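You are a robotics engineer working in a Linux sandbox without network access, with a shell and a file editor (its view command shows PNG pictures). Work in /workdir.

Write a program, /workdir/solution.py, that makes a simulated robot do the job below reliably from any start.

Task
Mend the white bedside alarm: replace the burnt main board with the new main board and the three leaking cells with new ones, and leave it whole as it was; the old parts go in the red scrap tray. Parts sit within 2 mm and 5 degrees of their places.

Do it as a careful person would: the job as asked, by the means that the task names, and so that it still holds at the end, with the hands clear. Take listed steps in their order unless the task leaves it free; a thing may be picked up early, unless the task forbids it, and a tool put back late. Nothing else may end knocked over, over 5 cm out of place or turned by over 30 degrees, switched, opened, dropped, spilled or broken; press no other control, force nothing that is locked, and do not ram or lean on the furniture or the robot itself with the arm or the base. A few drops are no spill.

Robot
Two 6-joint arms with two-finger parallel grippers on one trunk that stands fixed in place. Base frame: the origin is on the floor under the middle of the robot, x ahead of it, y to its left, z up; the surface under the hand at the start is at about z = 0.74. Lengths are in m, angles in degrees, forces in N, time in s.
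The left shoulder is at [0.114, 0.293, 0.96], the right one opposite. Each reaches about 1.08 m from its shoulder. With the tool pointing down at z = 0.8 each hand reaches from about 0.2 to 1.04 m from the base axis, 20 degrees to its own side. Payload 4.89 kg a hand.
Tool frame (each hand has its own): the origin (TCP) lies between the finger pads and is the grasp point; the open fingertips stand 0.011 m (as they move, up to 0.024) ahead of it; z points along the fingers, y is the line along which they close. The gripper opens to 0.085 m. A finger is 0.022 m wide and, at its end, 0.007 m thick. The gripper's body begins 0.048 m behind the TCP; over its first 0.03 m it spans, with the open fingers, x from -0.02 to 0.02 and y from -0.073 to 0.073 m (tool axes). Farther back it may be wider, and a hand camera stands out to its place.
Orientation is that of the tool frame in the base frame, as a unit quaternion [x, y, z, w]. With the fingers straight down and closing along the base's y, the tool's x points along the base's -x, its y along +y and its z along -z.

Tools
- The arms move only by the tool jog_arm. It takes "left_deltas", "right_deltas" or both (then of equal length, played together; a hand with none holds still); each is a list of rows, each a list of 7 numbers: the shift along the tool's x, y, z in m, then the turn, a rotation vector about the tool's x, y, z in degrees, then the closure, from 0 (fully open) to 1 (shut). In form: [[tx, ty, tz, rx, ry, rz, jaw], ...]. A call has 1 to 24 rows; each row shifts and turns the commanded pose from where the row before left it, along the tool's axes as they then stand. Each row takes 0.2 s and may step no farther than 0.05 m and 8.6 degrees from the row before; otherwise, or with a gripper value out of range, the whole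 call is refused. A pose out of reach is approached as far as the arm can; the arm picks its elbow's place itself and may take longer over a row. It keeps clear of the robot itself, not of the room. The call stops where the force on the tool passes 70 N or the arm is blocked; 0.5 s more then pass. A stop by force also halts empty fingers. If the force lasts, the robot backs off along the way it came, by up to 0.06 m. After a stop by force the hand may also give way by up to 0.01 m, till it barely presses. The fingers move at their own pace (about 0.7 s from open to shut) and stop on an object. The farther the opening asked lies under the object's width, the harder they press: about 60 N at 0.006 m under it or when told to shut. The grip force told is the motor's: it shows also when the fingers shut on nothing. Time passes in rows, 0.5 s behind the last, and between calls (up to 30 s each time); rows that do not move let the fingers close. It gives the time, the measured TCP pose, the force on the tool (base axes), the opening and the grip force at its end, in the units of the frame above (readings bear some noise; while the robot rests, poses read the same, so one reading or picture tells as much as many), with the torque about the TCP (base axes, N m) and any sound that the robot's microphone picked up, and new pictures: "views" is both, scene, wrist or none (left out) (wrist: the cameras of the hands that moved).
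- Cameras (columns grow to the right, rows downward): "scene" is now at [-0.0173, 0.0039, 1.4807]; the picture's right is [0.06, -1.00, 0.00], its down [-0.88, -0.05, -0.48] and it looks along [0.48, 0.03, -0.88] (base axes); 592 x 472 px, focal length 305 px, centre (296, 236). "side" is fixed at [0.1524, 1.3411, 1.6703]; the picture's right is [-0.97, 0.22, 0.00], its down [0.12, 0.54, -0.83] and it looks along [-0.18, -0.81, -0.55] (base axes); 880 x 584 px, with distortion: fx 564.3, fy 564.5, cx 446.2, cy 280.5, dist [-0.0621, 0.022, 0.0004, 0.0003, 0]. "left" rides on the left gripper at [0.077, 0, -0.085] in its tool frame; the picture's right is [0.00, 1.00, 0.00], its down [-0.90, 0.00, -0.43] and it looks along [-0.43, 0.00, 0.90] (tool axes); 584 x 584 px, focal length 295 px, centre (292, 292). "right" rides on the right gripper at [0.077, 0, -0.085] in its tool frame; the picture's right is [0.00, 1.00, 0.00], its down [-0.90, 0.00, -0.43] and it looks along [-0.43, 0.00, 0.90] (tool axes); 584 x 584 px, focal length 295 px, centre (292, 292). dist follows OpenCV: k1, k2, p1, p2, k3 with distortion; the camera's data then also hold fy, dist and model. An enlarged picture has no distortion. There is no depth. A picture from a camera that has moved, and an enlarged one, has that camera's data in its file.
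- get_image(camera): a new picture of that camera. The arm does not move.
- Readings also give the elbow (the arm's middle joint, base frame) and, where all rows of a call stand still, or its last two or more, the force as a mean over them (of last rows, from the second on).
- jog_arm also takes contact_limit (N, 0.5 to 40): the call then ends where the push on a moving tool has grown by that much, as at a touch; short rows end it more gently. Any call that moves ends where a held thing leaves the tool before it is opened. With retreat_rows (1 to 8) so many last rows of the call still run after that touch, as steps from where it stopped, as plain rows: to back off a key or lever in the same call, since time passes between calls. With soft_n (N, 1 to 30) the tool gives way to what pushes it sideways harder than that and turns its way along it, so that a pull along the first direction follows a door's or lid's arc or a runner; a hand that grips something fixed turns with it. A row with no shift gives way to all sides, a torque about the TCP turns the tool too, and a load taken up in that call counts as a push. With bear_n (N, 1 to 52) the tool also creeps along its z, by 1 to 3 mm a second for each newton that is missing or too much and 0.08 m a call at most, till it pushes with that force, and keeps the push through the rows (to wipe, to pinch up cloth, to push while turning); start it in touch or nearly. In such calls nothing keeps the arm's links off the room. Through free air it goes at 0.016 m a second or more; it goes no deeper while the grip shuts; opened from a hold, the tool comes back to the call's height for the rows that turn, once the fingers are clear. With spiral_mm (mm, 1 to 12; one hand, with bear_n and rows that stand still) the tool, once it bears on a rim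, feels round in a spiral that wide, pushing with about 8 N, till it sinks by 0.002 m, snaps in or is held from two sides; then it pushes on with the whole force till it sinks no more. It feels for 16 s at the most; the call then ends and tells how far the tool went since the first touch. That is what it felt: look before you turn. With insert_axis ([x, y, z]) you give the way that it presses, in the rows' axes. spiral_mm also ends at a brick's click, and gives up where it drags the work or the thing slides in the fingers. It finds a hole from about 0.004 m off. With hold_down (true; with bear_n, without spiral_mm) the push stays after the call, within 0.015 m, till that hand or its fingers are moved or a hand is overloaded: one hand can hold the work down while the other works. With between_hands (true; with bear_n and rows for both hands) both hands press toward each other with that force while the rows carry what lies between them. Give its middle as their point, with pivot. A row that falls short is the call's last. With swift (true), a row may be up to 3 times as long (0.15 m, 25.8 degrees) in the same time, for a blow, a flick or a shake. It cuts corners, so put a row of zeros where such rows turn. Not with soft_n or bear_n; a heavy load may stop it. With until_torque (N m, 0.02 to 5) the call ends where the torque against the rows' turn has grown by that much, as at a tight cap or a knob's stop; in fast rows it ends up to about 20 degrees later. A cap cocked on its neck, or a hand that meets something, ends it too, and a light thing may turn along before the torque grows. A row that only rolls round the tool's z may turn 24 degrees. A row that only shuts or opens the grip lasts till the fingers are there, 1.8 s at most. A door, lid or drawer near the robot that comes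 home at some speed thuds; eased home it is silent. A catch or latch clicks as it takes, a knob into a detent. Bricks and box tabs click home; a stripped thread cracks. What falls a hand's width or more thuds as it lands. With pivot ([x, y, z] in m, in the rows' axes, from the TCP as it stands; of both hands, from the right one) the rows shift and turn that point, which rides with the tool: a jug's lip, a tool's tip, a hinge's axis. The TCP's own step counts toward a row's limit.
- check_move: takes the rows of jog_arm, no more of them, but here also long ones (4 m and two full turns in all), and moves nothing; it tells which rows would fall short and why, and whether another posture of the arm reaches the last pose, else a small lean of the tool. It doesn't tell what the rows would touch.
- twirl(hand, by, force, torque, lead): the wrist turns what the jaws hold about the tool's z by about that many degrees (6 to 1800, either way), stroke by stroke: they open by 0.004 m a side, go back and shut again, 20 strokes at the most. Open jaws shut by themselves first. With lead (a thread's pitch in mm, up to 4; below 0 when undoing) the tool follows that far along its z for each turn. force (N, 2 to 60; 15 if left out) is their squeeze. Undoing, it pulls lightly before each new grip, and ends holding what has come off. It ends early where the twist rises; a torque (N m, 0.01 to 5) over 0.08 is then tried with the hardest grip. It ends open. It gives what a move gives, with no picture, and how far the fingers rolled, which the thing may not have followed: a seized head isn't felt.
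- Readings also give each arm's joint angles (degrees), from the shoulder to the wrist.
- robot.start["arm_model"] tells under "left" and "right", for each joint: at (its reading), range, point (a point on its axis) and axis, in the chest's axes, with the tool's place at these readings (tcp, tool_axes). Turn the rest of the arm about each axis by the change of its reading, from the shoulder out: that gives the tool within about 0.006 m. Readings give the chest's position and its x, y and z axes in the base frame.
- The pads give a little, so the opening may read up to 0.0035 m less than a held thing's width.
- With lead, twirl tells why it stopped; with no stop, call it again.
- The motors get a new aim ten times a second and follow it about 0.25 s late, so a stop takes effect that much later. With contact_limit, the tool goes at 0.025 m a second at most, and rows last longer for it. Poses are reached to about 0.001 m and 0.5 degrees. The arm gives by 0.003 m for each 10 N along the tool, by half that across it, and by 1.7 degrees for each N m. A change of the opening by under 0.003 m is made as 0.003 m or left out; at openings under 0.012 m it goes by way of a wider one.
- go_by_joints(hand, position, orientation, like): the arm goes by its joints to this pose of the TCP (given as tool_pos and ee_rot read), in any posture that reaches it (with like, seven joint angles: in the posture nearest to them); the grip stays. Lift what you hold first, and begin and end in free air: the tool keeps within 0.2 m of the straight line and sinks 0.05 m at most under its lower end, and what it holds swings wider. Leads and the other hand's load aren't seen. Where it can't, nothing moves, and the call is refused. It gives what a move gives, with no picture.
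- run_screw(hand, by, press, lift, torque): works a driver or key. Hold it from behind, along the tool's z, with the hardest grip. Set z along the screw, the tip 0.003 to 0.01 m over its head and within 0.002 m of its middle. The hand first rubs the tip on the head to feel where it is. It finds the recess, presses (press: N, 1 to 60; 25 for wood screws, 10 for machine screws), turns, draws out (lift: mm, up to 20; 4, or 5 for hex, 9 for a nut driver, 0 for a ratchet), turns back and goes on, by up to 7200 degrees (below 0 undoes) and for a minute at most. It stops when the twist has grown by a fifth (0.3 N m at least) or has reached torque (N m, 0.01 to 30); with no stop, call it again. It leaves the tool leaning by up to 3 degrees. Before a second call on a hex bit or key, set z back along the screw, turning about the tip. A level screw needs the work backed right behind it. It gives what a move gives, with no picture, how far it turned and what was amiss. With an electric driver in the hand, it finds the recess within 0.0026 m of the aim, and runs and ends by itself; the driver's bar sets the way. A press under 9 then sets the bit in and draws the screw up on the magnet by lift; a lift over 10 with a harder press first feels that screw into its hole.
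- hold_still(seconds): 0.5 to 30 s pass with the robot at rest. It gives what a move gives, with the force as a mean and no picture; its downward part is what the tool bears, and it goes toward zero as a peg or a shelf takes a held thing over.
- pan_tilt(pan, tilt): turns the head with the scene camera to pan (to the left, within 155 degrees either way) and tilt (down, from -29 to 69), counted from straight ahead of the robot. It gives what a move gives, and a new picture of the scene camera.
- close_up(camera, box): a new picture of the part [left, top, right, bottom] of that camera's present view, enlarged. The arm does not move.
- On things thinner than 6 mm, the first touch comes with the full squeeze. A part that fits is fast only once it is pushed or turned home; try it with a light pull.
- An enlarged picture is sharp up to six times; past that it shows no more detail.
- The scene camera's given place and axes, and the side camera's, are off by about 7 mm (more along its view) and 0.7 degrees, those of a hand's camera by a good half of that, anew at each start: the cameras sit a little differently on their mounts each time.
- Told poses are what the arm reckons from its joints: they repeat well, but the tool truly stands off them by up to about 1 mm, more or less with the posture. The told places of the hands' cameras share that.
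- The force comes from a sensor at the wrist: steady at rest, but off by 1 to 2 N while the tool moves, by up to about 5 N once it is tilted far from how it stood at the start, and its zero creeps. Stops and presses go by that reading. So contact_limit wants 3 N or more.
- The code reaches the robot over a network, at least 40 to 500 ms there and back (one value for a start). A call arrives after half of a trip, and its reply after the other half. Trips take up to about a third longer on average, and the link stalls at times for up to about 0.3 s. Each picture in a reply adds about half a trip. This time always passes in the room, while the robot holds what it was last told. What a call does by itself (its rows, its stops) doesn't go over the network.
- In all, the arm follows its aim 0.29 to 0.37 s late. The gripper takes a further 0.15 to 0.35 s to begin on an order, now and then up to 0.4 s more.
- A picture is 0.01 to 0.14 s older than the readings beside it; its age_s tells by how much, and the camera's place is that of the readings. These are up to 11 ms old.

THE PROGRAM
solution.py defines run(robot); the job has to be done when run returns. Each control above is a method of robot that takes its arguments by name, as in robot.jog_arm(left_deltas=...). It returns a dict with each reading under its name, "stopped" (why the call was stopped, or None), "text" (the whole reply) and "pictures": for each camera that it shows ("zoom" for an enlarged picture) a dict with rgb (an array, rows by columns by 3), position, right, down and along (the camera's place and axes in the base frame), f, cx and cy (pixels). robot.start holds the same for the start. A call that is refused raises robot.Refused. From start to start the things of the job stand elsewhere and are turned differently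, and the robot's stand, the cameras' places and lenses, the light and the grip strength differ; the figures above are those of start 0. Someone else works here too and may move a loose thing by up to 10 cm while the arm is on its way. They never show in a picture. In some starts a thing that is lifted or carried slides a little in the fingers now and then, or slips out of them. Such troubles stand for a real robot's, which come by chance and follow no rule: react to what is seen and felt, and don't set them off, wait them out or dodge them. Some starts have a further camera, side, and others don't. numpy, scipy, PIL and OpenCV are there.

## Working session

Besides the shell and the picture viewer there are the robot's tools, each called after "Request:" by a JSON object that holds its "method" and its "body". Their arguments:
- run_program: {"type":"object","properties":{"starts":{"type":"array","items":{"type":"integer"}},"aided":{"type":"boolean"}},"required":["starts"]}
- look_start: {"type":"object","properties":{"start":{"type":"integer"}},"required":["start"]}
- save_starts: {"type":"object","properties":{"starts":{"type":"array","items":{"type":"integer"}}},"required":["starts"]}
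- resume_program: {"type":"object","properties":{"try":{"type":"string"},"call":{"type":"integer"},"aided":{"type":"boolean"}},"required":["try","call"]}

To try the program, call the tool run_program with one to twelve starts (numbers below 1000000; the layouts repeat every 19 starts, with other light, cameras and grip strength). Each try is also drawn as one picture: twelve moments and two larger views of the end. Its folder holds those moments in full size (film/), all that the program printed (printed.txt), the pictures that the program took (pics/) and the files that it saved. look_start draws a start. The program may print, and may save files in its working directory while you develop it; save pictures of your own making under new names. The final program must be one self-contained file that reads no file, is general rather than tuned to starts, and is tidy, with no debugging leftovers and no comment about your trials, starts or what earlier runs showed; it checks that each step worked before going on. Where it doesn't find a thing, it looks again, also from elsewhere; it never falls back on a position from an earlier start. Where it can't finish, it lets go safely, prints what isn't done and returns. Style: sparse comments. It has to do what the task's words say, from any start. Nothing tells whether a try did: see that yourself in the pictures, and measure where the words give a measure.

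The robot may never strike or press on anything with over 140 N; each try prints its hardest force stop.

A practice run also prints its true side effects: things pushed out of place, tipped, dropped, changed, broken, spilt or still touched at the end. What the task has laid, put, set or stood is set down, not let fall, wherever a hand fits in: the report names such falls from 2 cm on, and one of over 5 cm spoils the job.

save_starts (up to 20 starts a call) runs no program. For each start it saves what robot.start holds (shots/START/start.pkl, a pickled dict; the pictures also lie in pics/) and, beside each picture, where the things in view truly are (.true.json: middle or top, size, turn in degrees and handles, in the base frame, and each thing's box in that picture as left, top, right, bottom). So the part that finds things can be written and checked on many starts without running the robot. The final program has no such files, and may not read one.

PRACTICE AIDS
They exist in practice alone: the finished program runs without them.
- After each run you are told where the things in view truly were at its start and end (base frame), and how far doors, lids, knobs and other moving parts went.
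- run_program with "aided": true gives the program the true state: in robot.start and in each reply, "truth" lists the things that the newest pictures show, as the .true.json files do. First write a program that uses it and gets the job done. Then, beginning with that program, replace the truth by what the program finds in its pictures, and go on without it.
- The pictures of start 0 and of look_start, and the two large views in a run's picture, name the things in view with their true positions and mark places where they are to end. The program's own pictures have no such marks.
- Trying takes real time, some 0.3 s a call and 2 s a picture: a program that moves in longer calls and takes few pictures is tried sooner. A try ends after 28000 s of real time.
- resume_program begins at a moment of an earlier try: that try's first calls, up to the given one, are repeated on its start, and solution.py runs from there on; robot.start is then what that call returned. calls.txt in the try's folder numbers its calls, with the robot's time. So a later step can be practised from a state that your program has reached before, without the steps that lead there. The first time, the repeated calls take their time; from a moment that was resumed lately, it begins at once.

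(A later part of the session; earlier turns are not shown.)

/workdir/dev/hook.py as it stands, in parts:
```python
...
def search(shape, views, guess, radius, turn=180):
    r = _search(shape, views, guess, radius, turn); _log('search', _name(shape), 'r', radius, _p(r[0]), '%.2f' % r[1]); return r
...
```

```bash
cd /workdir && grep -n "STEP" runs/049_start117/log.txt; awk '/STEP 10/{f=1} f' runs/049_start117/log.txt | head -90 | cut -c1-190
```

```text
1:   0    0.0  STEP 0 find the parts
23:  40   79.9  STEP 1 take off the lid
51:  67  137.3  STEP 2 scrap old cell 1
76:  90  183.8  STEP 3 scrap old cell 2
95: 106  211.7  STEP 4 scrap old cell 3
114: 125  243.3  STEP 5 take off the back shell
135: 153  305.8  STEP 6 scrap the burnt board
161: 180  357.5  STEP 7 fit the new board
189: 208  402.4  STEP 8 fit the back shell
221: 236  443.4  STEP 9 fit new cell 1
244: 256  476.1  STEP 10 fit new cell 2
438: 481  895.6  STEP 10 fit new cell 2
631: 696 1300.7  STEP 10 fit new cell 2
 256  476.1  STEP 10 fit new cell 2
 256  476.1  > put_in new cell 2 20
 256  476.1   > pick_up right new cell 2
 259  481.6      search NEW_CELL r 0.018 (0.4103 -0.1706 0.7540 y-84.0 p0.0) 0.75
 259  481.6     = spot right new cell 2 True
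 261  483.4     fit NEW_CELL (0.4108 -0.1708 0.7555 y-82.5 p-0.2) 1.00/1.00 ~ new cell [0.411, -0.17, 0.756] 8.0 0
 261  483.4    = measure_loose (0.4110 -0.1710 0.7560 y-82.5 p-0.0)
 263  488.6     !  stopped in row 14 (right hand): TOUCH
 263  488.6    = lower gap 8.0 side [-0.1 -0.3] right (0.4109 -0.1713 0.7845 y-82.5 p0.2) F[0.0, -0.3, 1.7] w0.0168
 267  493.2      search NEW_CELL r 0.018 (0.4118 -0.1710 0.7560 y-82.5 p0.0) 0.75
 267  493.2     = spot right new cell 2 True
 269  495.1     fit NEW_CELL (0.4111 -0.1710 0.7558 y-82.5 p-0.2) 1.00/1.00 ~ new cell [0.411, -0.17, 0.756] 8.0 0
 269  495.1    = measure_loose (0.4111 -0.1711 0.7561 y-82.5 p-0.0)
 272  504.6    = lower gap 0.0 side [-0.4 -0.1] right (0.4182 -0.1702 0.7754 y7.0 p-0.0) F[0.1, -0.5, 0.4] w0.0528
 273  506.0    = settle off [-0.1 -0.1  0.3] 0.12
 274  507.3    = squeeze True right (0.4175 -0.1675 0.7756 y6.0 p0.1) F[-3.1, 9.4, 3.1] w0.0456
 276  510.4   = held_squarely False [0.4 -6.7 1.0 y-88.5]
 276  510.4   > transfer right new cell 2
 276  510.4    = free_place (0.4933 -0.0119 0.7562 y-129.3 p0.0)
 277  513.3    !  stopped in row 3 (right hand): the held thing left the tool
 281  521.2     !  stopped in row 14 (right hand): TOUCH
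 281  521.2    = lower gap 12.8 side [0.1 0.4] right (0.4983 -0.0161 0.7764 y-41.1 p0.2) F[0.4, -0.7, 0.7] w0.0448
 284  526.2   > pick_up right new cell 2
 287  531.7      search NEW_CELL r 0.018 (0.4957 -0.0135 0.7562 y-120.3 p0.0) 0.85
 287  531.7     = spot right new cell 2 True
 289  533.5     fit NEW_CELL (0.4960 -0.0138 0.7563 y-120.6 p0.6) 1.00/1.00 ~ new cell [0.496, -0.013, 0.756] -30.0 3
 289  533.5    = measure_loose (0.4959 -0.0139 0.7561 y-120.6 p-0.0)
 290  537.5     !  stopped in row 15 (right hand): TOUCH
 290  537.5    = lower gap 6.6 side [-0.3  0.1] right (0.4956 -0.0138 0.7832 y-120.5 p-0.0) F[0.4, -0.3, 2.0] w0.0164
 294  542.1      search NEW_CELL r 0.018 (0.4959 -0.0139 0.7561 y-120.6 p0.0) 0.87
 294  542.1     = spot right new cell 2 True
 296  543.9     fit NEW_CELL (0.4958 -0.0141 0.7569 y-120.7 p0.2) 1.00/0.85 ~ new cell [0.496, -0.013, 0.756] -30.0 3
 296  543.9    = measure_loose (0.4958 -0.0141 0.7562 y-120.5 p-0.0)
 299  553.4    = lower gap 0.0 side [0.6 0.4] right (0.5029 -0.0176 0.7743 y-30.6 p-0.2) F[0.4, 0.0, 0.4] w0.0524
 299  553.4    = settle off [ 0.6  0.4 -0.1] 0.24
 300  554.7    = squeeze True right (0.5029 -0.0177 0.7744 y-30.6 p-0.2) F[-0.1, -0.2, 0.7] w0.0444
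 301  556.5   = held_squarely False [0.0 -7.9 2.2 y-89.9]
 301  556.5   > transfer right new cell 2
 301  556.5    = free_place (0.4933 -0.0119 0.7562 y-129.3 p0.0)
 303  562.7     !  stopped in row 14 (right hand): TOUCH
 303  562.7    = lower gap 11.8 side [0.3 0. ] right (0.4996 -0.0169 0.7742 y-39.5 p-0.1) F[0.6, -0.6, 0.6] w0.0444
 306  567.3   > pick_up right new cell 2
 309  572.1      search NEW_CELL r 0.018 (0.4933 -0.0119 0.7562 y-129.3 p0.0) 0.86
 309  572.1     = spot right new cell 2 True
 311  574.0     fit NEW_CELL (0.4934 -0.0124 0.7561 y-129.5 p-0.3) 1.00/1.00 ~ new cell [0.493, -0.012, 0.756] -39.0 0
 311  574.0    = measure_loose (0.4933 -0.0124 0.7561 y-129.5 p-0.0)
 312  578.0     !  stopped in row 15 (right hand): TOUCH
 312  578.0    = lower gap 6.8 side [-0.5  0.4] right (0.4928 -0.0120 0.7834 y-129.4 p0.0) F[0.4, -0.1, 0.8] w0.0172
 316  582.6      search NEW_CELL r 0.018 (0.4933 -0.0124 0.7561 y-129.5 p0.0) 0.87
 316  582.6     = spot right new cell 2 True
 318  584.5     fit NEW_CELL (0.4932 -0.0124 0.7566 y-129.6 p-0.9) 1.00/1.00 ~ new cell [0.493, -0.012, 0.756] -39.0 0
 318  584.5    = measure_loose (0.4933 -0.0123 0.7562 y-129.4 p-0.0)
 321  594.1    = lower gap 0.0 side [0.5 0.5] right (0.4996 -0.0166 0.7747 y-39.6 p0.2) F[0.4, -0.7, 0.4] w0.0532
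 321  594.1    = settle off [0.5 0.5 0.3] 0.34
 322  595.7    = squeeze True right (0.4995 -0.0166 0.7741 y-39.2 p0.5) F[0.4, -0.1, 0.8] w0.0444
 323  597.4   = held_squarely False [-0.0 -7.5 2.6 y-90.3]
 323  597.4   > transfer right new cell 2
 323  597.4    = free_place (0.4933 -0.0119 0.7562 y-129.3 p0.0)
 324  602.1     !  stopped in row 14 (right hand): TOUCH
 324  602.1    = lower gap 12.1 side [0.1 0.1] right (0.4992 -0.0166 0.7741 y-39.2 p0.5) F[0.5, -0.3, 0.7] w0.0444
 327  606.8   > pick_up right new cell 2
 330  611.8      search NEW_CELL r 0.018 (0.4933 -0.0119 0.7562 y-129.3 p0.0) 0.87
 330  611.8     = spot right new cell 2 True
 332  613.7     fit NEW_CELL (0.4928 -0.0124 0.7570 y-129.6 p-1.1) 1.00/1.00 ~ new cell [0.493, -0.011, 0.756] -39.0 0
 332  613.7    = measure_loose (0.4931 -0.0122 0.7563 y-129.4 p-0.0)
 333  617.7     !  stopped in row 15 (right hand): TOUCH
 333  617.7    = lower gap 7.1 side [1. 0.] right (0.4941 -0.0122 0.7838 y-129.4 p0.1) F[-0.3, -0.8, 2.3] w0.0172
 337  622.3      search NEW_CELL r 0.018 (0.4931 -0.0122 0.7563 y-129.4 p0.0) 0.87
 337  622.3     = spot right new cell 2 True
 339  624.2     fit NEW_CELL (0.4931 -0.0122 0.7564 y-129.5 p0.0) 1.00/1.00 ~ new cell [0.493, -0.011, 0.756] -39.0 0
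 339  624.2    = measure_loose (0.4931 -0.0122 0.7562 y-129.4 p-0.0)
 342  633.8    = lower gap 0.0 side [-0.2  0.3] right (0.4987 -0.0167 0.7740 y-39.4 p0.2) F[0.4, -0.4, 0.3] w0.0532
 342  633.8    = settle off [-0.2  0.3 -0.4] 0.27
 343  635.1    = squeeze True right (0.4987 -0.0167 0.7741 y-39.4 p0.2) F[0.3, -0.5, 0.7] w0.0444
 344  636.9   = held_squarely False [0.0 -7.2 2.6 y-90.1]
 344  636.9   > transfer right new cell 2
 344  636.9    = free_place (0.4933 -0.0119 0.7562 y-129.3 p0.0)
 345  641.3     !  stopped in row 13 (right hand): TOUCH
 345  641.3    = lower gap 12.0 side [-0.1 -0.1] right (0.4987 -0.0166 0.7741 y-39.4 p0.1) F[1.0, -0.3, 1.2] w0.0444
 348  645.9   > pick_up right new cell 2
 351  650.8      search NEW_CELL r 0.018 (0.4925 -0.0127 0.7562 y-129.3 p0.0) 0.89
 351  650.8     = spot right new cell 2 True
 353  652.6     fit NEW_CELL (0.4928 -0.0129 0.7558 y-129.1 p2.6) 1.00/0.92 ~ new cell [0.493, -0.012, 0.756] -39.0 0
 353  652.6    = measure_loose (0.4926 -0.0130 0.7561 y-129.4 p-0.0)
 354  656.7     !  stopped in row 15 (right hand): TOUCH
 354  656.7    = lower gap 6.8 side [0.1 0.2] right (0.4927 -0.0128 0.7834 y-129.1 p-0.1) F[0.2, -0.3, 1.7] w0.0172
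 358  661.4      search NEW_CELL r 0.018 (0.4926 -0.0122 0.7561 y-129.4 p0.0) 0.84
 358  661.4     = spot right new cell 2 True
 360  663.2     fit NEW_CELL (0.4928 -0.0127 0.7562 y-129.5 p-0.3) 1.00/1.00 ~ new cell [0.493, -0.012, 0.756] -39.0 0
 360  663.2    = measure_loose (0.4928 -0.0127 0.7561 y-129.5 p-0.0)
```

```bash
cd /workdir && grep -n "STEP" runs/049_start110/log.txt; awk '/STEP 9/{f=1} f' runs/049_start110/log.txt | head -70 | cut -c1-190; grep -n "def fit_in_fingers" -A22 src/a_vision.py
```

```text
1:   0    0.0  STEP 0 find the parts
23:  40   84.1  STEP 1 take off the lid
50:  67  145.6  STEP 2 scrap old cell 1
76:  94  198.5  STEP 3 scrap old cell 2
96: 114  233.3  STEP 4 scrap old cell 3
116: 135  269.4  STEP 5 take off the back shell
137: 163  337.5  STEP 6 scrap the burnt board
165: 191  395.5  STEP 7 fit the new board
195: 219  444.6  STEP 8 fit the back shell
225: 246  485.2  STEP 9 fit new cell 1
311: 326  635.1  STEP 9 fit new cell 1
555: 549  990.8  STEP 9 fit new cell 1
 246  485.2  STEP 9 fit new cell 1
 246  485.2  > put_in new cell 1 20
 246  485.2   > pick_up right new cell 1
 249  489.6      search NEW_CELL r 0.018 (0.5449 0.0097 0.7540 y-57.0 p0.0) 0.85
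 249  489.6     = spot right new cell 1 True
 251  491.6     fit NEW_CELL (0.5440 0.0080 0.7576 y-55.5 p-1.3) 1.00/1.00 ~ new cell [0.543, 0.009, 0.756] 35.0 0
 251  491.6    = measure_loose (0.5439 0.0086 0.7564 y-55.4 p-0.0)
 253  497.5    = lower gap 0.0 side [-0.2  0.4] right (0.5437 0.0090 0.7761 y-55.3 p0.1) F[0.0, 0.3, 0.4] w0.0163
 254  498.9    = settle off [-0.2  0.4  0.2] 0.15
 255  500.5    = squeeze True right (0.5437 0.0090 0.7770 y-55.3 p0.1) F[0.1, 0.1, 0.2] w0.0099
 256  502.3   = held_squarely True [-0.4 -0.0 -0.1 y-0.1]
 258  507.1    search OPEN_BAY r 0.015 (0.6642 0.2181 0.7509 y-103.7 p0.0) 0.46
 258  507.1    fit OPEN_BAY (0.6643 0.2182 0.7509 y-103.5 p-0.0) 1.00/0.43 ~ clock front case [0.666, 0.217, 0.759] -104.0 0
 258  507.1   = spot right clock True
 259  507.1    held sunk 1.2 0.94 at (0.6545 0.1790 0.8007 y166.4 p0.0) ~ new cell [0.655, 0.179, 0.799] -104.0 0
 259  507.1   = has_slid no
 261  510.9    = settle off [-0.5  0.5  0.1] 0.11
 262  512.3     !  stopped in row 4 (right hand): TOUCH
 262  512.3    = lower gap 6.5 side [ 0.  -0.3] right (0.6549 0.1815 0.8110 y166.4 p0.1) F[0.1, 0.1, -0.8] w0.0099
 262  512.3   = press_home False off [-0.5  0.2  6.5]
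 262  512.3   = held_squarely True [-0.4 -0.0 -0.1 y-0.1]
 264  513.7    search OPEN_BAY r 0.015 (0.6667 0.2158 0.7509 y-102.0 p0.0) 0.37
 264  513.7    fit OPEN_BAY (0.6662 0.2162 0.7509 y-101.6 p-0.0) 0.70/0.35 ~ clock front case [0.665, 0.215, 0.766] -104.0 5
 264  513.7   = spot right clock True
 266  515.8    held sunk 1.6 0.94 at (0.6578 0.1795 0.8004 y168.1 p0.1) ~ new cell [0.658, 0.179, 0.798] -102.0 0
 266  515.8   = has_slid no
 270  521.7    = settle off [0.5 0.5 0.5] 0.32
 271  523.2     !  stopped in row 4 (right hand): TOUCH
 271  523.2    = lower gap 6.6 side [-0.1 -0.3] right (0.6589 0.1792 0.8111 y168.6 p0.1) F[0.3, -0.1, 0.9] w0.0099
 271  523.2   = press_home False off [0.4 0.2 6.6]
 271  523.2   > transfer right new cell 1
 271  523.2    = free_place (0.5625 0.1758 0.7562 y-101.6 p0.0)
 274  531.4     !  stopped in row 5 (right hand): TOUCH
 274  531.4    = lower gap 46.4 side [ 0.5 -0.4] right (0.5631 0.1759 0.8111 y-101.2 p0.2) F[0.6, -0.1, -0.4] w0.0099
 275  532.8    = free_place (0.5625 0.1233 0.7562 y-101.6 p0.0)
 277  537.6     !  stopped in row 5 (right hand): TOUCH
 277  537.6    = lower gap 45.9 side [0.2 0. ] right (0.5628 0.1238 0.8106 y-101.7 p-0.0) F[0.3, 0.2, -0.6] w0.0099
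 278  539.0    = free_place (0.5268 0.2108 0.7562 y-101.6 p0.0)
 280  543.9     !  stopped in row 5 (right hand): TOUCH
 280  543.9    = lower gap 45.8 side [0.  0.3] right (0.5269 0.2116 0.8105 y-101.6 p0.4) F[0.2, 0.7, 0.7] w0.0099
 281  545.3    = free_place (0.5625 0.0708 0.7562 y-101.6 p0.0)
 283  550.6     !  stopped in row 5 (right hand): TOUCH
 283  550.6    = lower gap 46.1 side [0.6 0.5] right (0.5632 0.0718 0.8108 y-101.2 p-0.2) F[0.5, 0.4, -0.6] w0.0099
 284  552.0    = free_place (0.5089 0.1583 0.7562 y-101.6 p0.0)
 286  557.2     !  stopped in row 5 (right hand): TOUCH
 286  557.2    = lower gap 46.0 side [0.3 0.2] right (0.5093 0.1590 0.8107 y-101.7 p0.3) F[0.6, 0.1, 0.5] w0.0099
 287  558.6    = free_place (0.5089 0.1058 0.7562 y-101.6 p0.0)
 289  563.6     !  stopped in row 5 (right hand): TOUCH
 289  563.6    = lower gap 45.6 side [0.5 0.7] right (0.5095 0.1070 0.8103 y-101.7 p0.3) F[0.1, 0.0, -0.4] w0.0099
 290  565.0    EXC transfer the new cell 1 cannot be set down
 290  565.0   EXC put_in the new cell 1 cannot be set down
 290  565.0  > transfer right new cell 1
 290  565.0   = free_place (0.5625 0.1758 0.7562 y-101.6 p0.0)
 292  569.8    !  stopped in row 5 (right hand): TOUCH
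 292  569.8   = lower gap 46.3 side [0.2 0. ] right (0.5628 0.1763 0.8110 y-101.2 p-0.1) F[0.2, -0.2, 0.3] w0.0099
 293  571.2   = free_place (0.5625 0.1233 0.7562 y-101.6 p0.0)
 295  575.9    !  stopped in row 5 (right hand): TOUCH
 295  575.9   = lower gap 45.6 side [0.7 0.3] right (0.5633 0.1241 0.8103 y-101.8 p-0.0) F[0.4, 0.5, -1.0] w0.0099
 296  577.3   = free_place (0.5268 0.2108 0.7562 y-101.6 p0.0)
 298  582.4    !  stopped in row 5 (right hand): TOUCH
 298  582.4   = lower gap 45.6 side [-0.2  0.2] right (0.5267 0.2115 0.8103 y-101.3 p0.5) F[0.6, 0.2, 0.4] w0.0099
 299  583.8   = free_place (0.5625 0.0708 0.7562 y-101.6 p0.0)
 300  586.8   !  stopped in row 4 (right hand): the held thing left the tool
 301  588.1   > dropped right new cell 1
 304  592.7   > pick_up right new cell 1
 306  594.3      search NEW_CELL r 0.018 (0.5383 0.1152 0.7562 y-131.4 p0.0) 0.00
 306  594.3     = spot right new cell 1 False
 306  594.3     > find right new cell 1 0
 307  594.3      search NEW_CELL r 0.13 (0.5079 0.2080 0.7562 y174.6 p-0.0) 0.20
 307  594.3      search NEW_CELL r 0.13 (0.5095 0.2176 0.7452 y174.6 p-0.0) 0.20
359:def fit_in_fingers(shape, view, pose):
360-    """Fits a held part's height in the fingers; gives how far it has sunk and the share found."""
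361-    samples = shape.edges(apply(inv(pose), view.pose[:3, 3]))
362-    samples = samples[view.shows(apply(pose, samples[:, :3]))]
363-    shown = Shape((0, 0, 0), [samples], ())
364-    fits = [fit(shown, [view], raised(pose, z), spread(z=0.005), reach=0.0012)
365-            for z in np.arange(-4, 2) * 0.002]
366-    strengths = [np.sqrt(find_edges(view, placed(f[0], samples), 0.0002)[2]).sum() for f in fits]
367-    best, share, _ = fits[np.argmax(strengths)]
368-    return pose[2, 3] - best[2, 3], share
369-
370-
371-class Plan:
372-    """The pictures redrawn from straight above, for one height."""
373-
374-    def __init__(self, views, xs, ys, z):
375-        points = raster(xs, ys, z)[:, :, 0]
376-        self.known = np.zeros(points.shape[:2], bool)
377-        rgb = np.zeros(points.shape, np.float32)
378-        tints = np.zeros((*self.known.shape, 2), np.float32)
379-        for view in views:
380-            pixels, scale = view.pixels(points)
381-            fresh = view.shows(points) & ~self.known
```

```bash
cd /workdir && ls runs/049_start117/pics | sed -n 1,200p | tr '\n' ' ' | cut -c1-1500; echo; cat dev/pv.py; python3 - <<'E'
import glob,re
import numpy as np
rows=[]
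for d in sorted(glob.glob('/workdir/runs/04[2-9]*/log.txt')):
    L=open(d).read().splitlines(); cur=None
    for l in L:
        m=re.search(r'> pick_up (\w+) (.*)',l)
        if m: cur=m.group(2).rstrip('0123456789 ')
        if re.search(r'> (pull_out|part_shell|hold_clock)',l): cur=None
        m=re.search(r'squeeze True .* F\[(.*)\] w(.*)',l)
        if m and cur:
            F=[float(x) for x in m.group(1).split(',')]
            rows.append((cur,np.hypot(F[0],F[1]),F[2],float(m.group(2)),d.split('/')[3]))
import collections
by=collections.defaultdict(list)
for r in rows: by[(r[0],round(r[3],2))].append(r)
for k,v in by.items():
    a=np.array([x[1:4] for x in v]); print(k,len(v),'lat',np.percentile(a[:,0],[50,90,100]).round(1),'z',np.percentile(a[:,1],[0,50,100]).round(1),'w',np.percentile(a[:,2],[0,50,100]).round(4))
for r in rows:
    if r[1]>3: print(r)
E
```

```text
000_left.json 000_left.png 000_right.json 000_right.png 000_scene.json 000_scene.png 000_side.json 000_side.png 003_scene.json 003_scene.png 004_zoom.json 004_zoom.png 005_zoom.json 005_zoom.png 006_zoom.json 006_zoom.png 009_zoom.json 009_zoom.png 019_zoom.json 019_zoom.png 021_zoom.json 021_zoom.png 024_zoom.json 024_zoom.png 026_zoom.json 026_zoom.png 030_zoom.json 030_zoom.png 041_zoom.json 041_zoom.png 043_zoom.json 043_zoom.png 046_zoom.json 046_zoom.png 048_zoom.json 048_zoom.png 053_zoom.json 053_zoom.png 063_zoom.json 063_zoom.png 089_zoom.json 089_zoom.png 100_zoom.json 100_zoom.png 107_zoom.json 107_zoom.png 117_zoom.json 117_zoom.png 125_zoom.json 125_zoom.png 136_zoom.json 136_zoom.png 147_zoom.json 147_zoom.png 160_zoom.json 160_zoom.png 164_zoom.json 164_zoom.png 188_zoom.json 188_zoom.png 200_zoom.json 200_zoom.png 209_zoom.json 209_zoom.png 221_zoom.json 221_zoom.png 223_zoom.json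 223_zoom.png 230_zoom.json 230_zoom.png 232_zoom.json 232_zoom.png 248_zoom.json 248_zoom.png 250_zoom.json 250_zoom.png 256_zoom.json 256_zoom.png 258_zoom.json 258_zoom.png 278_zoom.json 278_zoom.png 280_zoom.json 280_zoom.png 288_zoom.json 288_zoom.png 289_zoom.json 289_zoom.png 299_zoom.json 299_zoom.png 301_zoom.json 301_zoom.png 308_zoom.json 308_zoom.png 310_zoom.json 310_zoom.png 329_zoom.json 329_zoom.png 331_zoom.json 331_zoom.png 336_zoom.json 336_zoom.png 339_zoom.json 339_zoom.png 352_zoom.json 352_zoom.png 355_zoom.json 355_zoom.png 360_zoom.json 360_zoom.png 362_zoom.

from vt import *
# python3 pv.py cols size run:n,n run:n
ims=[];labs=[]
for a in sys.argv[3:]:
    run,ns=a.split(':'); V=views(run)
    for n in map(int,ns.split(',')):
        m=min(V,key=lambda k:abs(k-n)); ims.append(get(V,m).raw[...,::-1].copy()); labs.append(f'{run[4:]}:{m}')
mont(ims,int(sys.argv[1]),int(sys.argv[2]),labels=labs)
('clock', 0.07) 23 lat [0.7 1.4 2.5] z [-0.5  0.7  5.9] w [0.0698 0.07   0.0704]
('new board', 0.03) 32 lat [0.5 1.  2. ] z [-0.2  0.5  8.1] w [0.032  0.034  0.0341]
('back shell', 0.07) 31 lat [0.7 1.7 2.1] z [-0.3  0.9  3.4] w [0.0698 0.07   0.0701]
('new cell', 0.01) 119 lat [0.6 1.1 2. ] z [-1.4  0.3  7.6] w [0.0099 0.0099 0.0106]
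('lid', 0.06) 31 lat [0.6 1.4 1.6] z [-0.3  0.9  1.9] w [0.055  0.0551 0.0554]
('new cell', 0.05) 2 lat [10.1 10.2 10.3] z [3.1 4.  4.8] w [0.0455 0.0456 0.0456]
('new cell', 0.04) 35 lat [0.8 1.9 3.8] z [-0.4  1.4  9.1] w [0.0444 0.0444 0.0446]
('clock', 0.03) 2 lat [3.5 3.6 3.7] z [1.5 1.5 1.5] w [0.0338 0.0338 0.0339]
('new board', 0.01) 1 lat [0.3 0.3 0.3] z [0.4 0.4 0.4] w [0.0119 0.0119 0.0119]
('new cell', np.float64(10.283968105745952), 4.8, 0.0455, '042_start41')
('clock', np.float64(3.3), 1.5, 0.0339, '044_start56')
('clock', np.float64(3.67967389859482), 1.5, 0.0338, '049_start113')
('new cell', np.float64(9.897979591815696), 3.1, 0.0456, '049_start117')
('new cell', np.float64(3.8209946349085597), 9.1, 0.0444, '049_start117')
('new cell', np.float64(3.176476034853718), 7.8, 0.0444, '049_start117')
```

```bash
cd /workdir/dev && python3 pv.py 3 520 049_start117:30,240,259,261,267,269 && grep -n "STEP 10" -A16 ../runs/042_start41/log.txt | cut -c1-170
```

```text
242: 258  467.7  STEP 10 fit new cell 2
243- 258  467.7  > put_in new cell 2 20
244- 258  467.7   > pick_up right new cell 2
245- 261  473.2      search NEW_CELL r 0.018 (0.4093 -0.1691 0.7540 y-81.0 p0.0) 0.72
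246- 261  473.2     = spot right new cell 2 True
247- 263  474.9     fit NEW_CELL (0.4102 -0.1710 0.7569 y-82.3 p-0.5) 1.00/1.00 ~ new cell [0.411, -0.17, 0.756] 8.0 0
248- 263  474.9    = measure_loose (0.4100 -0.1706 0.7560 y-82.5 p-0.0)
249- 265  480.0     !  stopped in row 14 (right hand): TOUCH
250- 265  480.0    = lower gap 7.7 side [ 0.5 -0.3] right (0.4105 -0.1709 0.7841 y-82.6 p0.3) F[0.5, 0.1, 0.7] w0.0168
251- 269  484.5      search NEW_CELL r 0.018 (0.4100 -0.1698 0.7560 y-79.5 p0.0) 0.73
252- 269  484.5     = spot right new cell 2 True
253- 271  486.2     fit NEW_CELL (0.4102 -0.1708 0.7565 y-82.2 p-0.6) 1.00/1.00 ~ new cell [0.411, -0.17, 0.756] 8.0 0
254- 271  486.2    = measure_loose (0.4100 -0.1705 0.7559 y-82.4 p-0.0)
255- 274  495.2    = lower gap 0.0 side [ 0.6 -0.5] right (0.4180 -0.1700 0.7750 y7.0 p0.1) F[1.3, 1.1, 1.4] w0.0528
256- 275  496.5    = settle off [ 0.6 -0.3 -0.2] 0.32
257- 276  497.8    = squeeze True right (0.4168 -0.1669 0.7750 y5.8 p-0.3) F[-2.4, 10.0, 4.8] w0.0455
258- 278  500.8   = held_squarely False [0.4 -7.1 1.4 y-88.3]
```

View /workdir/pics/a.png

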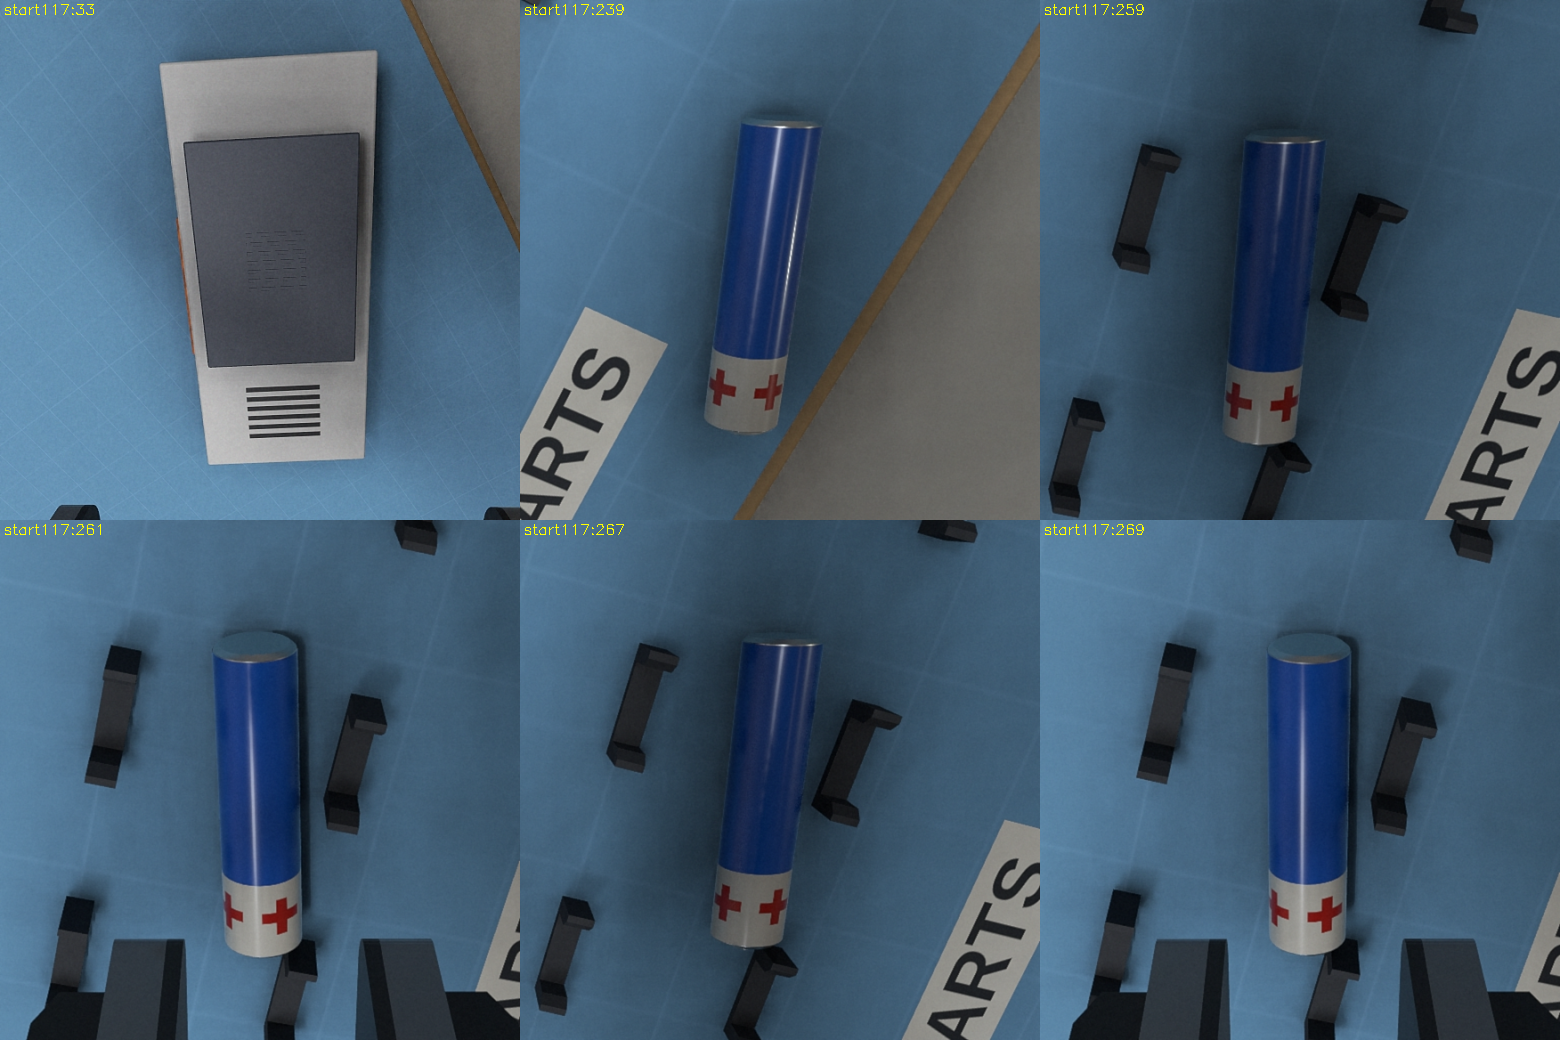

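```bash
cd /workdir && cat dev/gaps.py; python3 dev/gaps.py 30 | cut -c1-420; cat dev/ed.py
```

```text
import glob,re,sys,collections
D=collections.defaultdict(list)
for f in sorted(glob.glob('/workdir/runs/0[3-9]*/log.txt')):
    run=f.split('/')[-2]
    if int(run[:3])<int(sys.argv[1]): continue
    part=None; sunk=None; gap=None
    for l in open(f):
        if 'STEP' in l: part={7:'board',8:'shell',9:'cell',10:'cell',11:'cell',12:'lid'}.get(int(l.split()[3]))
        m=re.search(r'held sunk (\S+)',l)
        if m: sunk=float(m[1])
        m=re.search(r'lower gap (\S+)',l)
        if m: gap=float(m[1])
        m=re.search(r'press_home (\w+)',l)
        if m and part and not (run=='049_start110' and int(l.split()[0])>300): D[part].append((gap,sunk,m[1],run,l.split()[0]))
for p,v in D.items():
    ok=[x for x in v if x[2]=='True']; import numpy as np
    g=np.array([x[0] for x in ok]); s=np.array([x[1] for x in ok])
    print(p,len(ok),'gap pct',np.percentile(g,[0,10,50,90,100]),'gap-sunk',np.percentile(g-s,[0,10,50,90,100]).round(1),'sunk',np.percentile(s,[0,10,50,90,100]))
    for x in v:
        if x[2]!='True': print('   ',x)
board 40 gap pct [0.   0.   1.5  2.01 3.6 ] gap-sunk [-0.8  0.4  1.6  2.3  3.8] sunk [-1.4  -0.61 -0.05  0.51  1.6 ]
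    (3.9, -2.1, 'False', '031_start14', '208')
    (3.9, -0.2, 'False', '031_start14', '225')
    (1.5, -0.5, 'False', '042_start44', '210')
shell 40 gap pct [0.   0.   1.   1.51 2.7 ] gap-sunk [-0.9 -0.4  1.5  2.   3.5] sunk [-2.5  -1.13 -0.4   0.5   2.1 ]
cell 118 gap pct [3.  3.7 4.2 4.8 6.3] gap-sunk [3.1 3.7 4.5 5.2 6.2] sunk [-1.7 -1.  -0.2  0.4  1.5]
    (8.6, 0.2, 'False', '032_start27', '284')
    (9.1, 0.2, 'False', '042_start39', '248')
    (9.8, 0.1, 'False', '044_start56', '285')
    (6.5, 1.2, 'False', '049_start110', '262')
    (6.6, 1.6, 'False', '049_start110', '271')
lid 38 gap pct [1.2 1.3 1.6 1.9 2.2] gap-sunk [-0.4  1.3  1.8  2.2  3. ] sunk [-1.1  -0.53 -0.2   0.23  1.7 ]
    (8.6, -0.4, 'False', '042_start44', '354')
    (8.3, -0.3, 'False', '049_start115', '311')
    (8.8, -0.4, 'False', '049_start118', '345')
    (9.5, -0.1, 'False', '049_start118', '352')
class Ed:
    def __init__(s,f): s.f='/workdir/'+f; s.s=open(s.f).read()
    def __enter__(s): return s
    def __exit__(s,t,*a):
        if t is None: open(s.f,'w').write(s.s)
    def sub(s,a,b,n=1):
        assert s.s.count(a)>=1 and (n==0 or s.s.count(a)==n),(a,s.s.count(a)); s.s=s.s.replace(a,b)
    def between(s,a,b,new):
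        assert s.s.count(a)==1,(a,s.s.count(a)); i=s.s.index(a); j=s.s.index(b,i+1); s.s=s.s[:i]+new+s.s[j:]
```

```bash
cd /workdir && awk '/STEP 12/{f=1} f' runs/049_start118/log.txt | head -120 | cut -c1-170
```

```text
 318  590.7  STEP 12 fit the lid
 318  590.7  > put_in lid 45
 318  590.7   > pick_up right lid
 321  594.8      search LID r 0.018 (0.4158 -0.2063 0.7505 y176.4 p-0.0) 0.10
 321  594.8     = spot right lid False
 321  594.8     > find right lid 0
 322  594.8      search LID r 0.13 (0.4174 -0.1903 0.7505 y176.4 p-0.0) 0.89
 322  594.8      search LID r 0.13 (0.4190 -0.1935 0.7395 y176.4 p-0.0) 0.62
 322  594.8      search LID r 0.13 (0.4126 -0.1855 0.7605 y176.4 p-0.0) 0.81
 322  594.8      search LID r 0.13 (0.4046 -0.1951 0.7785 y-96.5 p-0.0) 0.33
 323  594.8      search LID r 0.018 (0.4150 -0.2079 0.7505 y176.4 p-0.0) 0.10
 323  594.8     = spot right lid False
 323  594.8     > find right lid 1
 325  598.6      search LID r 0.2 (0.5230 -0.2623 0.7505 y-177.8 p-0.0) 0.42
 325  598.6      search LID r 0.2 (0.5326 -0.2655 0.7395 y-177.8 p-0.0) 0.45
 325  598.6      search LID r 0.2 (0.5118 -0.2591 0.7605 y176.4 p-0.0) 0.38
 325  598.6      search LID r 0.2 (0.4750 -0.2527 0.7785 y179.3 p-0.0) 0.29
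 327  602.7      search LID r 0.018 (0.5286 -0.2647 0.7395 y175.1 p-0.0) 0.22
 327  602.7     = spot right lid False
 327  602.7     > find right lid 2
 331  605.7      search LID r 0.15 (0.4158 -0.1887 0.7505 y176.4 p-0.0) 0.90
 331  605.7      search LID r 0.15 (0.4222 -0.1919 0.7395 y176.4 p-0.0) 0.91
 331  605.7      search LID r 0.15 (0.4094 -0.1855 0.7605 y176.4 p-0.0) 0.91
 331  605.7      search LID r 0.15 (0.3982 -0.1807 0.7785 y176.4 p-0.0) 0.88
 333  609.8      search LID r 0.018 (0.4126 -0.1863 0.7605 y177.8 p-0.0) 0.79
 333  609.8     = spot right lid True
 335  611.6     fit LID (0.4164 -0.1907 0.7509 y176.4 p-0.0) 0.98/0.98 ~ battery bay lid [0.417, -0.192, 0.758] 176.0 0
 335  611.6    = measure_loose (0.4164 -0.1907 0.7509 y176.4 p-0.0)
 337  617.0    = lower gap 0.0 side [ 0.  -0.2] right (0.4164 -0.1909 0.7755 y176.2 p0.1) F[-0.3, -0.1, 0.7] w0.0694
 337  617.0    = settle off [ 0.  -0.2  0.3] 0.21
 338  618.5    = squeeze True right (0.4164 -0.1908 0.7756 y176.2 p0.1) F[-0.7, 0.1, 1.0] w0.0554
 339  620.2   = held_squarely True [-0.0 -0.0 -0.4 y0.2]
 341  623.5    search OPEN_BAY r 0.015 (0.3478 0.0726 0.7505 y-102.3 p0.0) 0.27
 341  623.5    fit OPEN_BAY (0.3473 0.0723 0.7505 y-102.5 p-0.0) 0.91/0.62 ~ clock front case [0.349, 0.072, 0.759] -102.0 0
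 341  623.5   = spot right clock True
 343  625.5    held sunk -0.4 0.53 at (0.3443 0.0591 0.7943 y-102.4 p0.2) ~ battery bay lid [0.344, 0.06, 0.802] -103.0 0
 343  625.5   = has_slid no
 344  626.9    = settle off [-0.1  0.4 -0.3] 0.24
 345  628.2     !  stopped in row 4 (right hand): TOUCH
 345  628.2    = lower gap 8.8 side [-0.3 -0.3] right (0.3439 0.0588 0.8100 y-102.6 p-0.0) F[-0.4, 0.3, 0.2] w0.0554
 345  628.2   = press_home False off [-0.4  0.1  8.8]
 345  628.2   = held_squarely True [-0.0 -0.0 -0.4 y0.2]
 348  630.9    search OPEN_BAY r 0.015 (0.3473 0.0731 0.7505 y-102.5 p0.0) 0.27
 348  630.9    fit OPEN_BAY (0.3470 0.0727 0.7505 y-102.5 p-0.0) 0.88/0.88 ~ clock front case [0.349, 0.072, 0.759] -102.0 0
 348  630.9   = spot right clock True
 350  632.9    held sunk -0.1 0.61 at (0.3436 0.0594 0.7941 y-102.8 p0.4) ~ battery bay lid [0.344, 0.06, 0.802] -103.0 0
 350  632.9   = has_slid no
 351  634.3    = settle off [-0.3  0.1 -0.5] 0.65
 352  635.6     !  stopped in row 4 (right hand): TOUCH
 352  635.6    = lower gap 9.5 side [ 0.  -0.4] right (0.3437 0.0588 0.8107 y-103.1 p0.5) F[-0.3, -0.1, 0.1] w0.0554
 352  635.6   = press_home False off [-0.3 -0.3  9.5]
 352  635.6   > transfer right lid
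 352  635.6    = free_place (0.4059 0.1945 0.7505 y-102.5 p0.0)
 355  643.1     !  stopped in row 13 (right hand): TOUCH
 355  643.1    = lower gap 12.5 side [0.6 0.7] right (0.4066 0.1952 0.7757 y-102.6 p0.2) F[0.0, -0.3, 1.0] w0.0554
 358  648.1   > pick_up right lid
 361  650.8      search LID r 0.018 (0.4067 0.1953 0.7505 y-102.5 p0.0) 0.92
 361  650.8     = spot right lid True
 363  652.7     fit LID (0.4062 0.1958 0.7505 y-102.4 p-0.0) 0.99/0.99 ~ battery bay lid [0.407, 0.196, 0.758] -103.0 0
 363  652.7    = measure_loose (0.4062 0.1958 0.7505 y-102.4 p-0.0)
 364  657.0    = lower gap 0.0 side [-0.6 -0.1] right (0.4056 0.1957 0.7747 y-102.6 p0.2) F[-0.5, -0.1, -0.2] w0.0698
 365  658.2    = settle off [ 0.4 -0.1  0.1] 0.29
 366  659.7    = squeeze True right (0.4066 0.1957 0.7750 y-102.6 p0.2) F[-0.5, 0.1, 0.9] w0.0554
 367  661.4   = held_squarely True [0.0 0.1 -0.2 y0.2]
 369  663.4    search OPEN_BAY r 0.015 (0.3470 0.0727 0.7505 y-103.3 p0.0) 0.28
 369  663.4    fit OPEN_BAY (0.3470 0.0730 0.7505 y-102.8 p-0.0) 0.89/0.89 ~ clock front case [0.349, 0.073, 0.759] -103.0 0
 369  663.4   = spot right clock True
 371  665.4    held sunk -0.4 0.57 at (0.3440 0.0595 0.7945 y-102.4 p-0.0) ~ battery bay lid [0.344, 0.06, 0.803] -103.0 0
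 371  665.4   = has_slid no
 372  666.8    = settle off [-0.2  0.4 -0.1] 0.34
 373  668.6     !  stopped in row 6 (right hand): TOUCH
 373  668.6    = lower gap 1.3 side [0. 0.] right (0.3436 0.0597 0.8023 y-103.1 p0.2) F[-0.5, 0.2, 0.4] w0.0554
 374  669.9    = shift -3.0 z0.8021 F[-1.6, -1.4, 7.2]
 375  671.1    = shift -3.0 z0.8019 F[-2.6, -2.8, 14.7]
 376  672.4     ! ['heard: snap'] 
 376  672.4    = shift -3.0 z0.8011 F[-3.8, -3.7, 20.3]
 377  673.7    = shift 4.5 z0.8012 F[-2.0, -1.1, 8.1]
 378  674.9    = shift 1.7 z0.8013 F[0.9, -0.6, 5.1]
 379  676.2    = shift 1.0 z0.8013 F[-1.0, -0.2, 3.2]
 379  676.2   = press_home True off [0.3 0.8 0.3]
 382  680.2  STEP 13 check the clock
 382  680.2  > finish
 384  681.4    search CLOSED_CLOCK r 0.015 (0.3470 0.0746 0.7505 y-102.8 p0.0) 0.87
 384  681.4    fit CLOSED_CLOCK (0.3472 0.0745 0.7505 y-102.7 p-0.0) 0.88/0.43 ~ clock front case [0.349, 0.073, 0.759] -103.0 0
 384  681.4   = spot right clock True
 384  681.4   > transfer right clock
 384  681.4    > pick_up right clock
 387  684.8       search CLOSED_CLOCK r 0.015 (0.3464 0.0745 0.7505 y-102.7 p0.0) 0.63
 387  684.8       fit CLOSED_CLOCK (0.3467 0.0745 0.7505 y-102.7 p-0.0) 0.68/0.68 ~ clock front case [0.349, 0.073, 0.759] -103.0 0
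 387  684.8      = spot right clock False
 387  684.8      > find right clock 0
 388  684.8       search CLOSED_CLOCK r 0.13 (0.3451 0.0724 0.7505 y-102.7 p0.0) 0.54
 389  684.8       search CLOSED_CLOCK r 0.015 (0.3467 0.0740 0.7505 y-102.7 p0.0) 0.63
 389  684.8       fit CLOSED_CLOCK (0.3466 0.0740 0.7505 y-102.7 p-0.0) 0.73/0.38 ~ clock front case [0.349, 0.073, 0.759] -103.0 0
 389  684.8      = spot right clock True
 391  688.1      fit CLOSED_CLOCK (0.3469 0.0744 0.7505 y-102.8 p-0.0) 0.76/0.76 ~ clock front case [0.349, 0.073, 0.759] -103.0 0
 391  688.1     = measure_loose (0.3469 0.0744 0.7505 y-102.8 p-0.0)
 392  692.3     = lower gap 0.0 side [-0.1 -0.4] right (0.3371 0.0311 0.7719 y-102.6 p0.2) F[-0.5, 0.2, 0.5] w0.0850
 393  693.5     = settle off [-0.1 -0.5 -0.4] 0.28
 394  695.0     = squeeze True right (0.3370 0.0310 0.7709 y-102.6 p0.1) F[-0.2, 0.6, 0.4] w0.0698
 397  699.5     !  stopped in row 4 (right hand): TOUCH
 397  699.5    = lower gap 12.4 side [ 0.1 -0.1] right (0.3560 0.0307 0.7713 y-78.8 p0.2) F[-0.3, 0.4, -1.6] w0.0698
 400  703.8  STEP 14 check the tray
 402  705.9   search TRAY r 0.015 (0.5110 0.0477 0.7510 y-23.5 p0.0) 0.83
 402  705.9  = spot right scrap tray True
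 402  705.9  search OLD_BOARD r 0.08 (0.5524 0.0290 0.7565 y-115.5 p0.0) 0.91
 402  705.9  search OLD_CELL r 0.08 (0.5084 0.0504 0.7598 y-113.5 p0.0) 0.70
 402  705.9  search OLD_CELL r 0.08 (0.4844 0.0597 0.7598 y-113.5 p0.0) 0.67
 402  705.9  search OLD_CELL r 0.08 (0.4644 0.0717 0.7598 y-113.5 p0.0) 0.59
```

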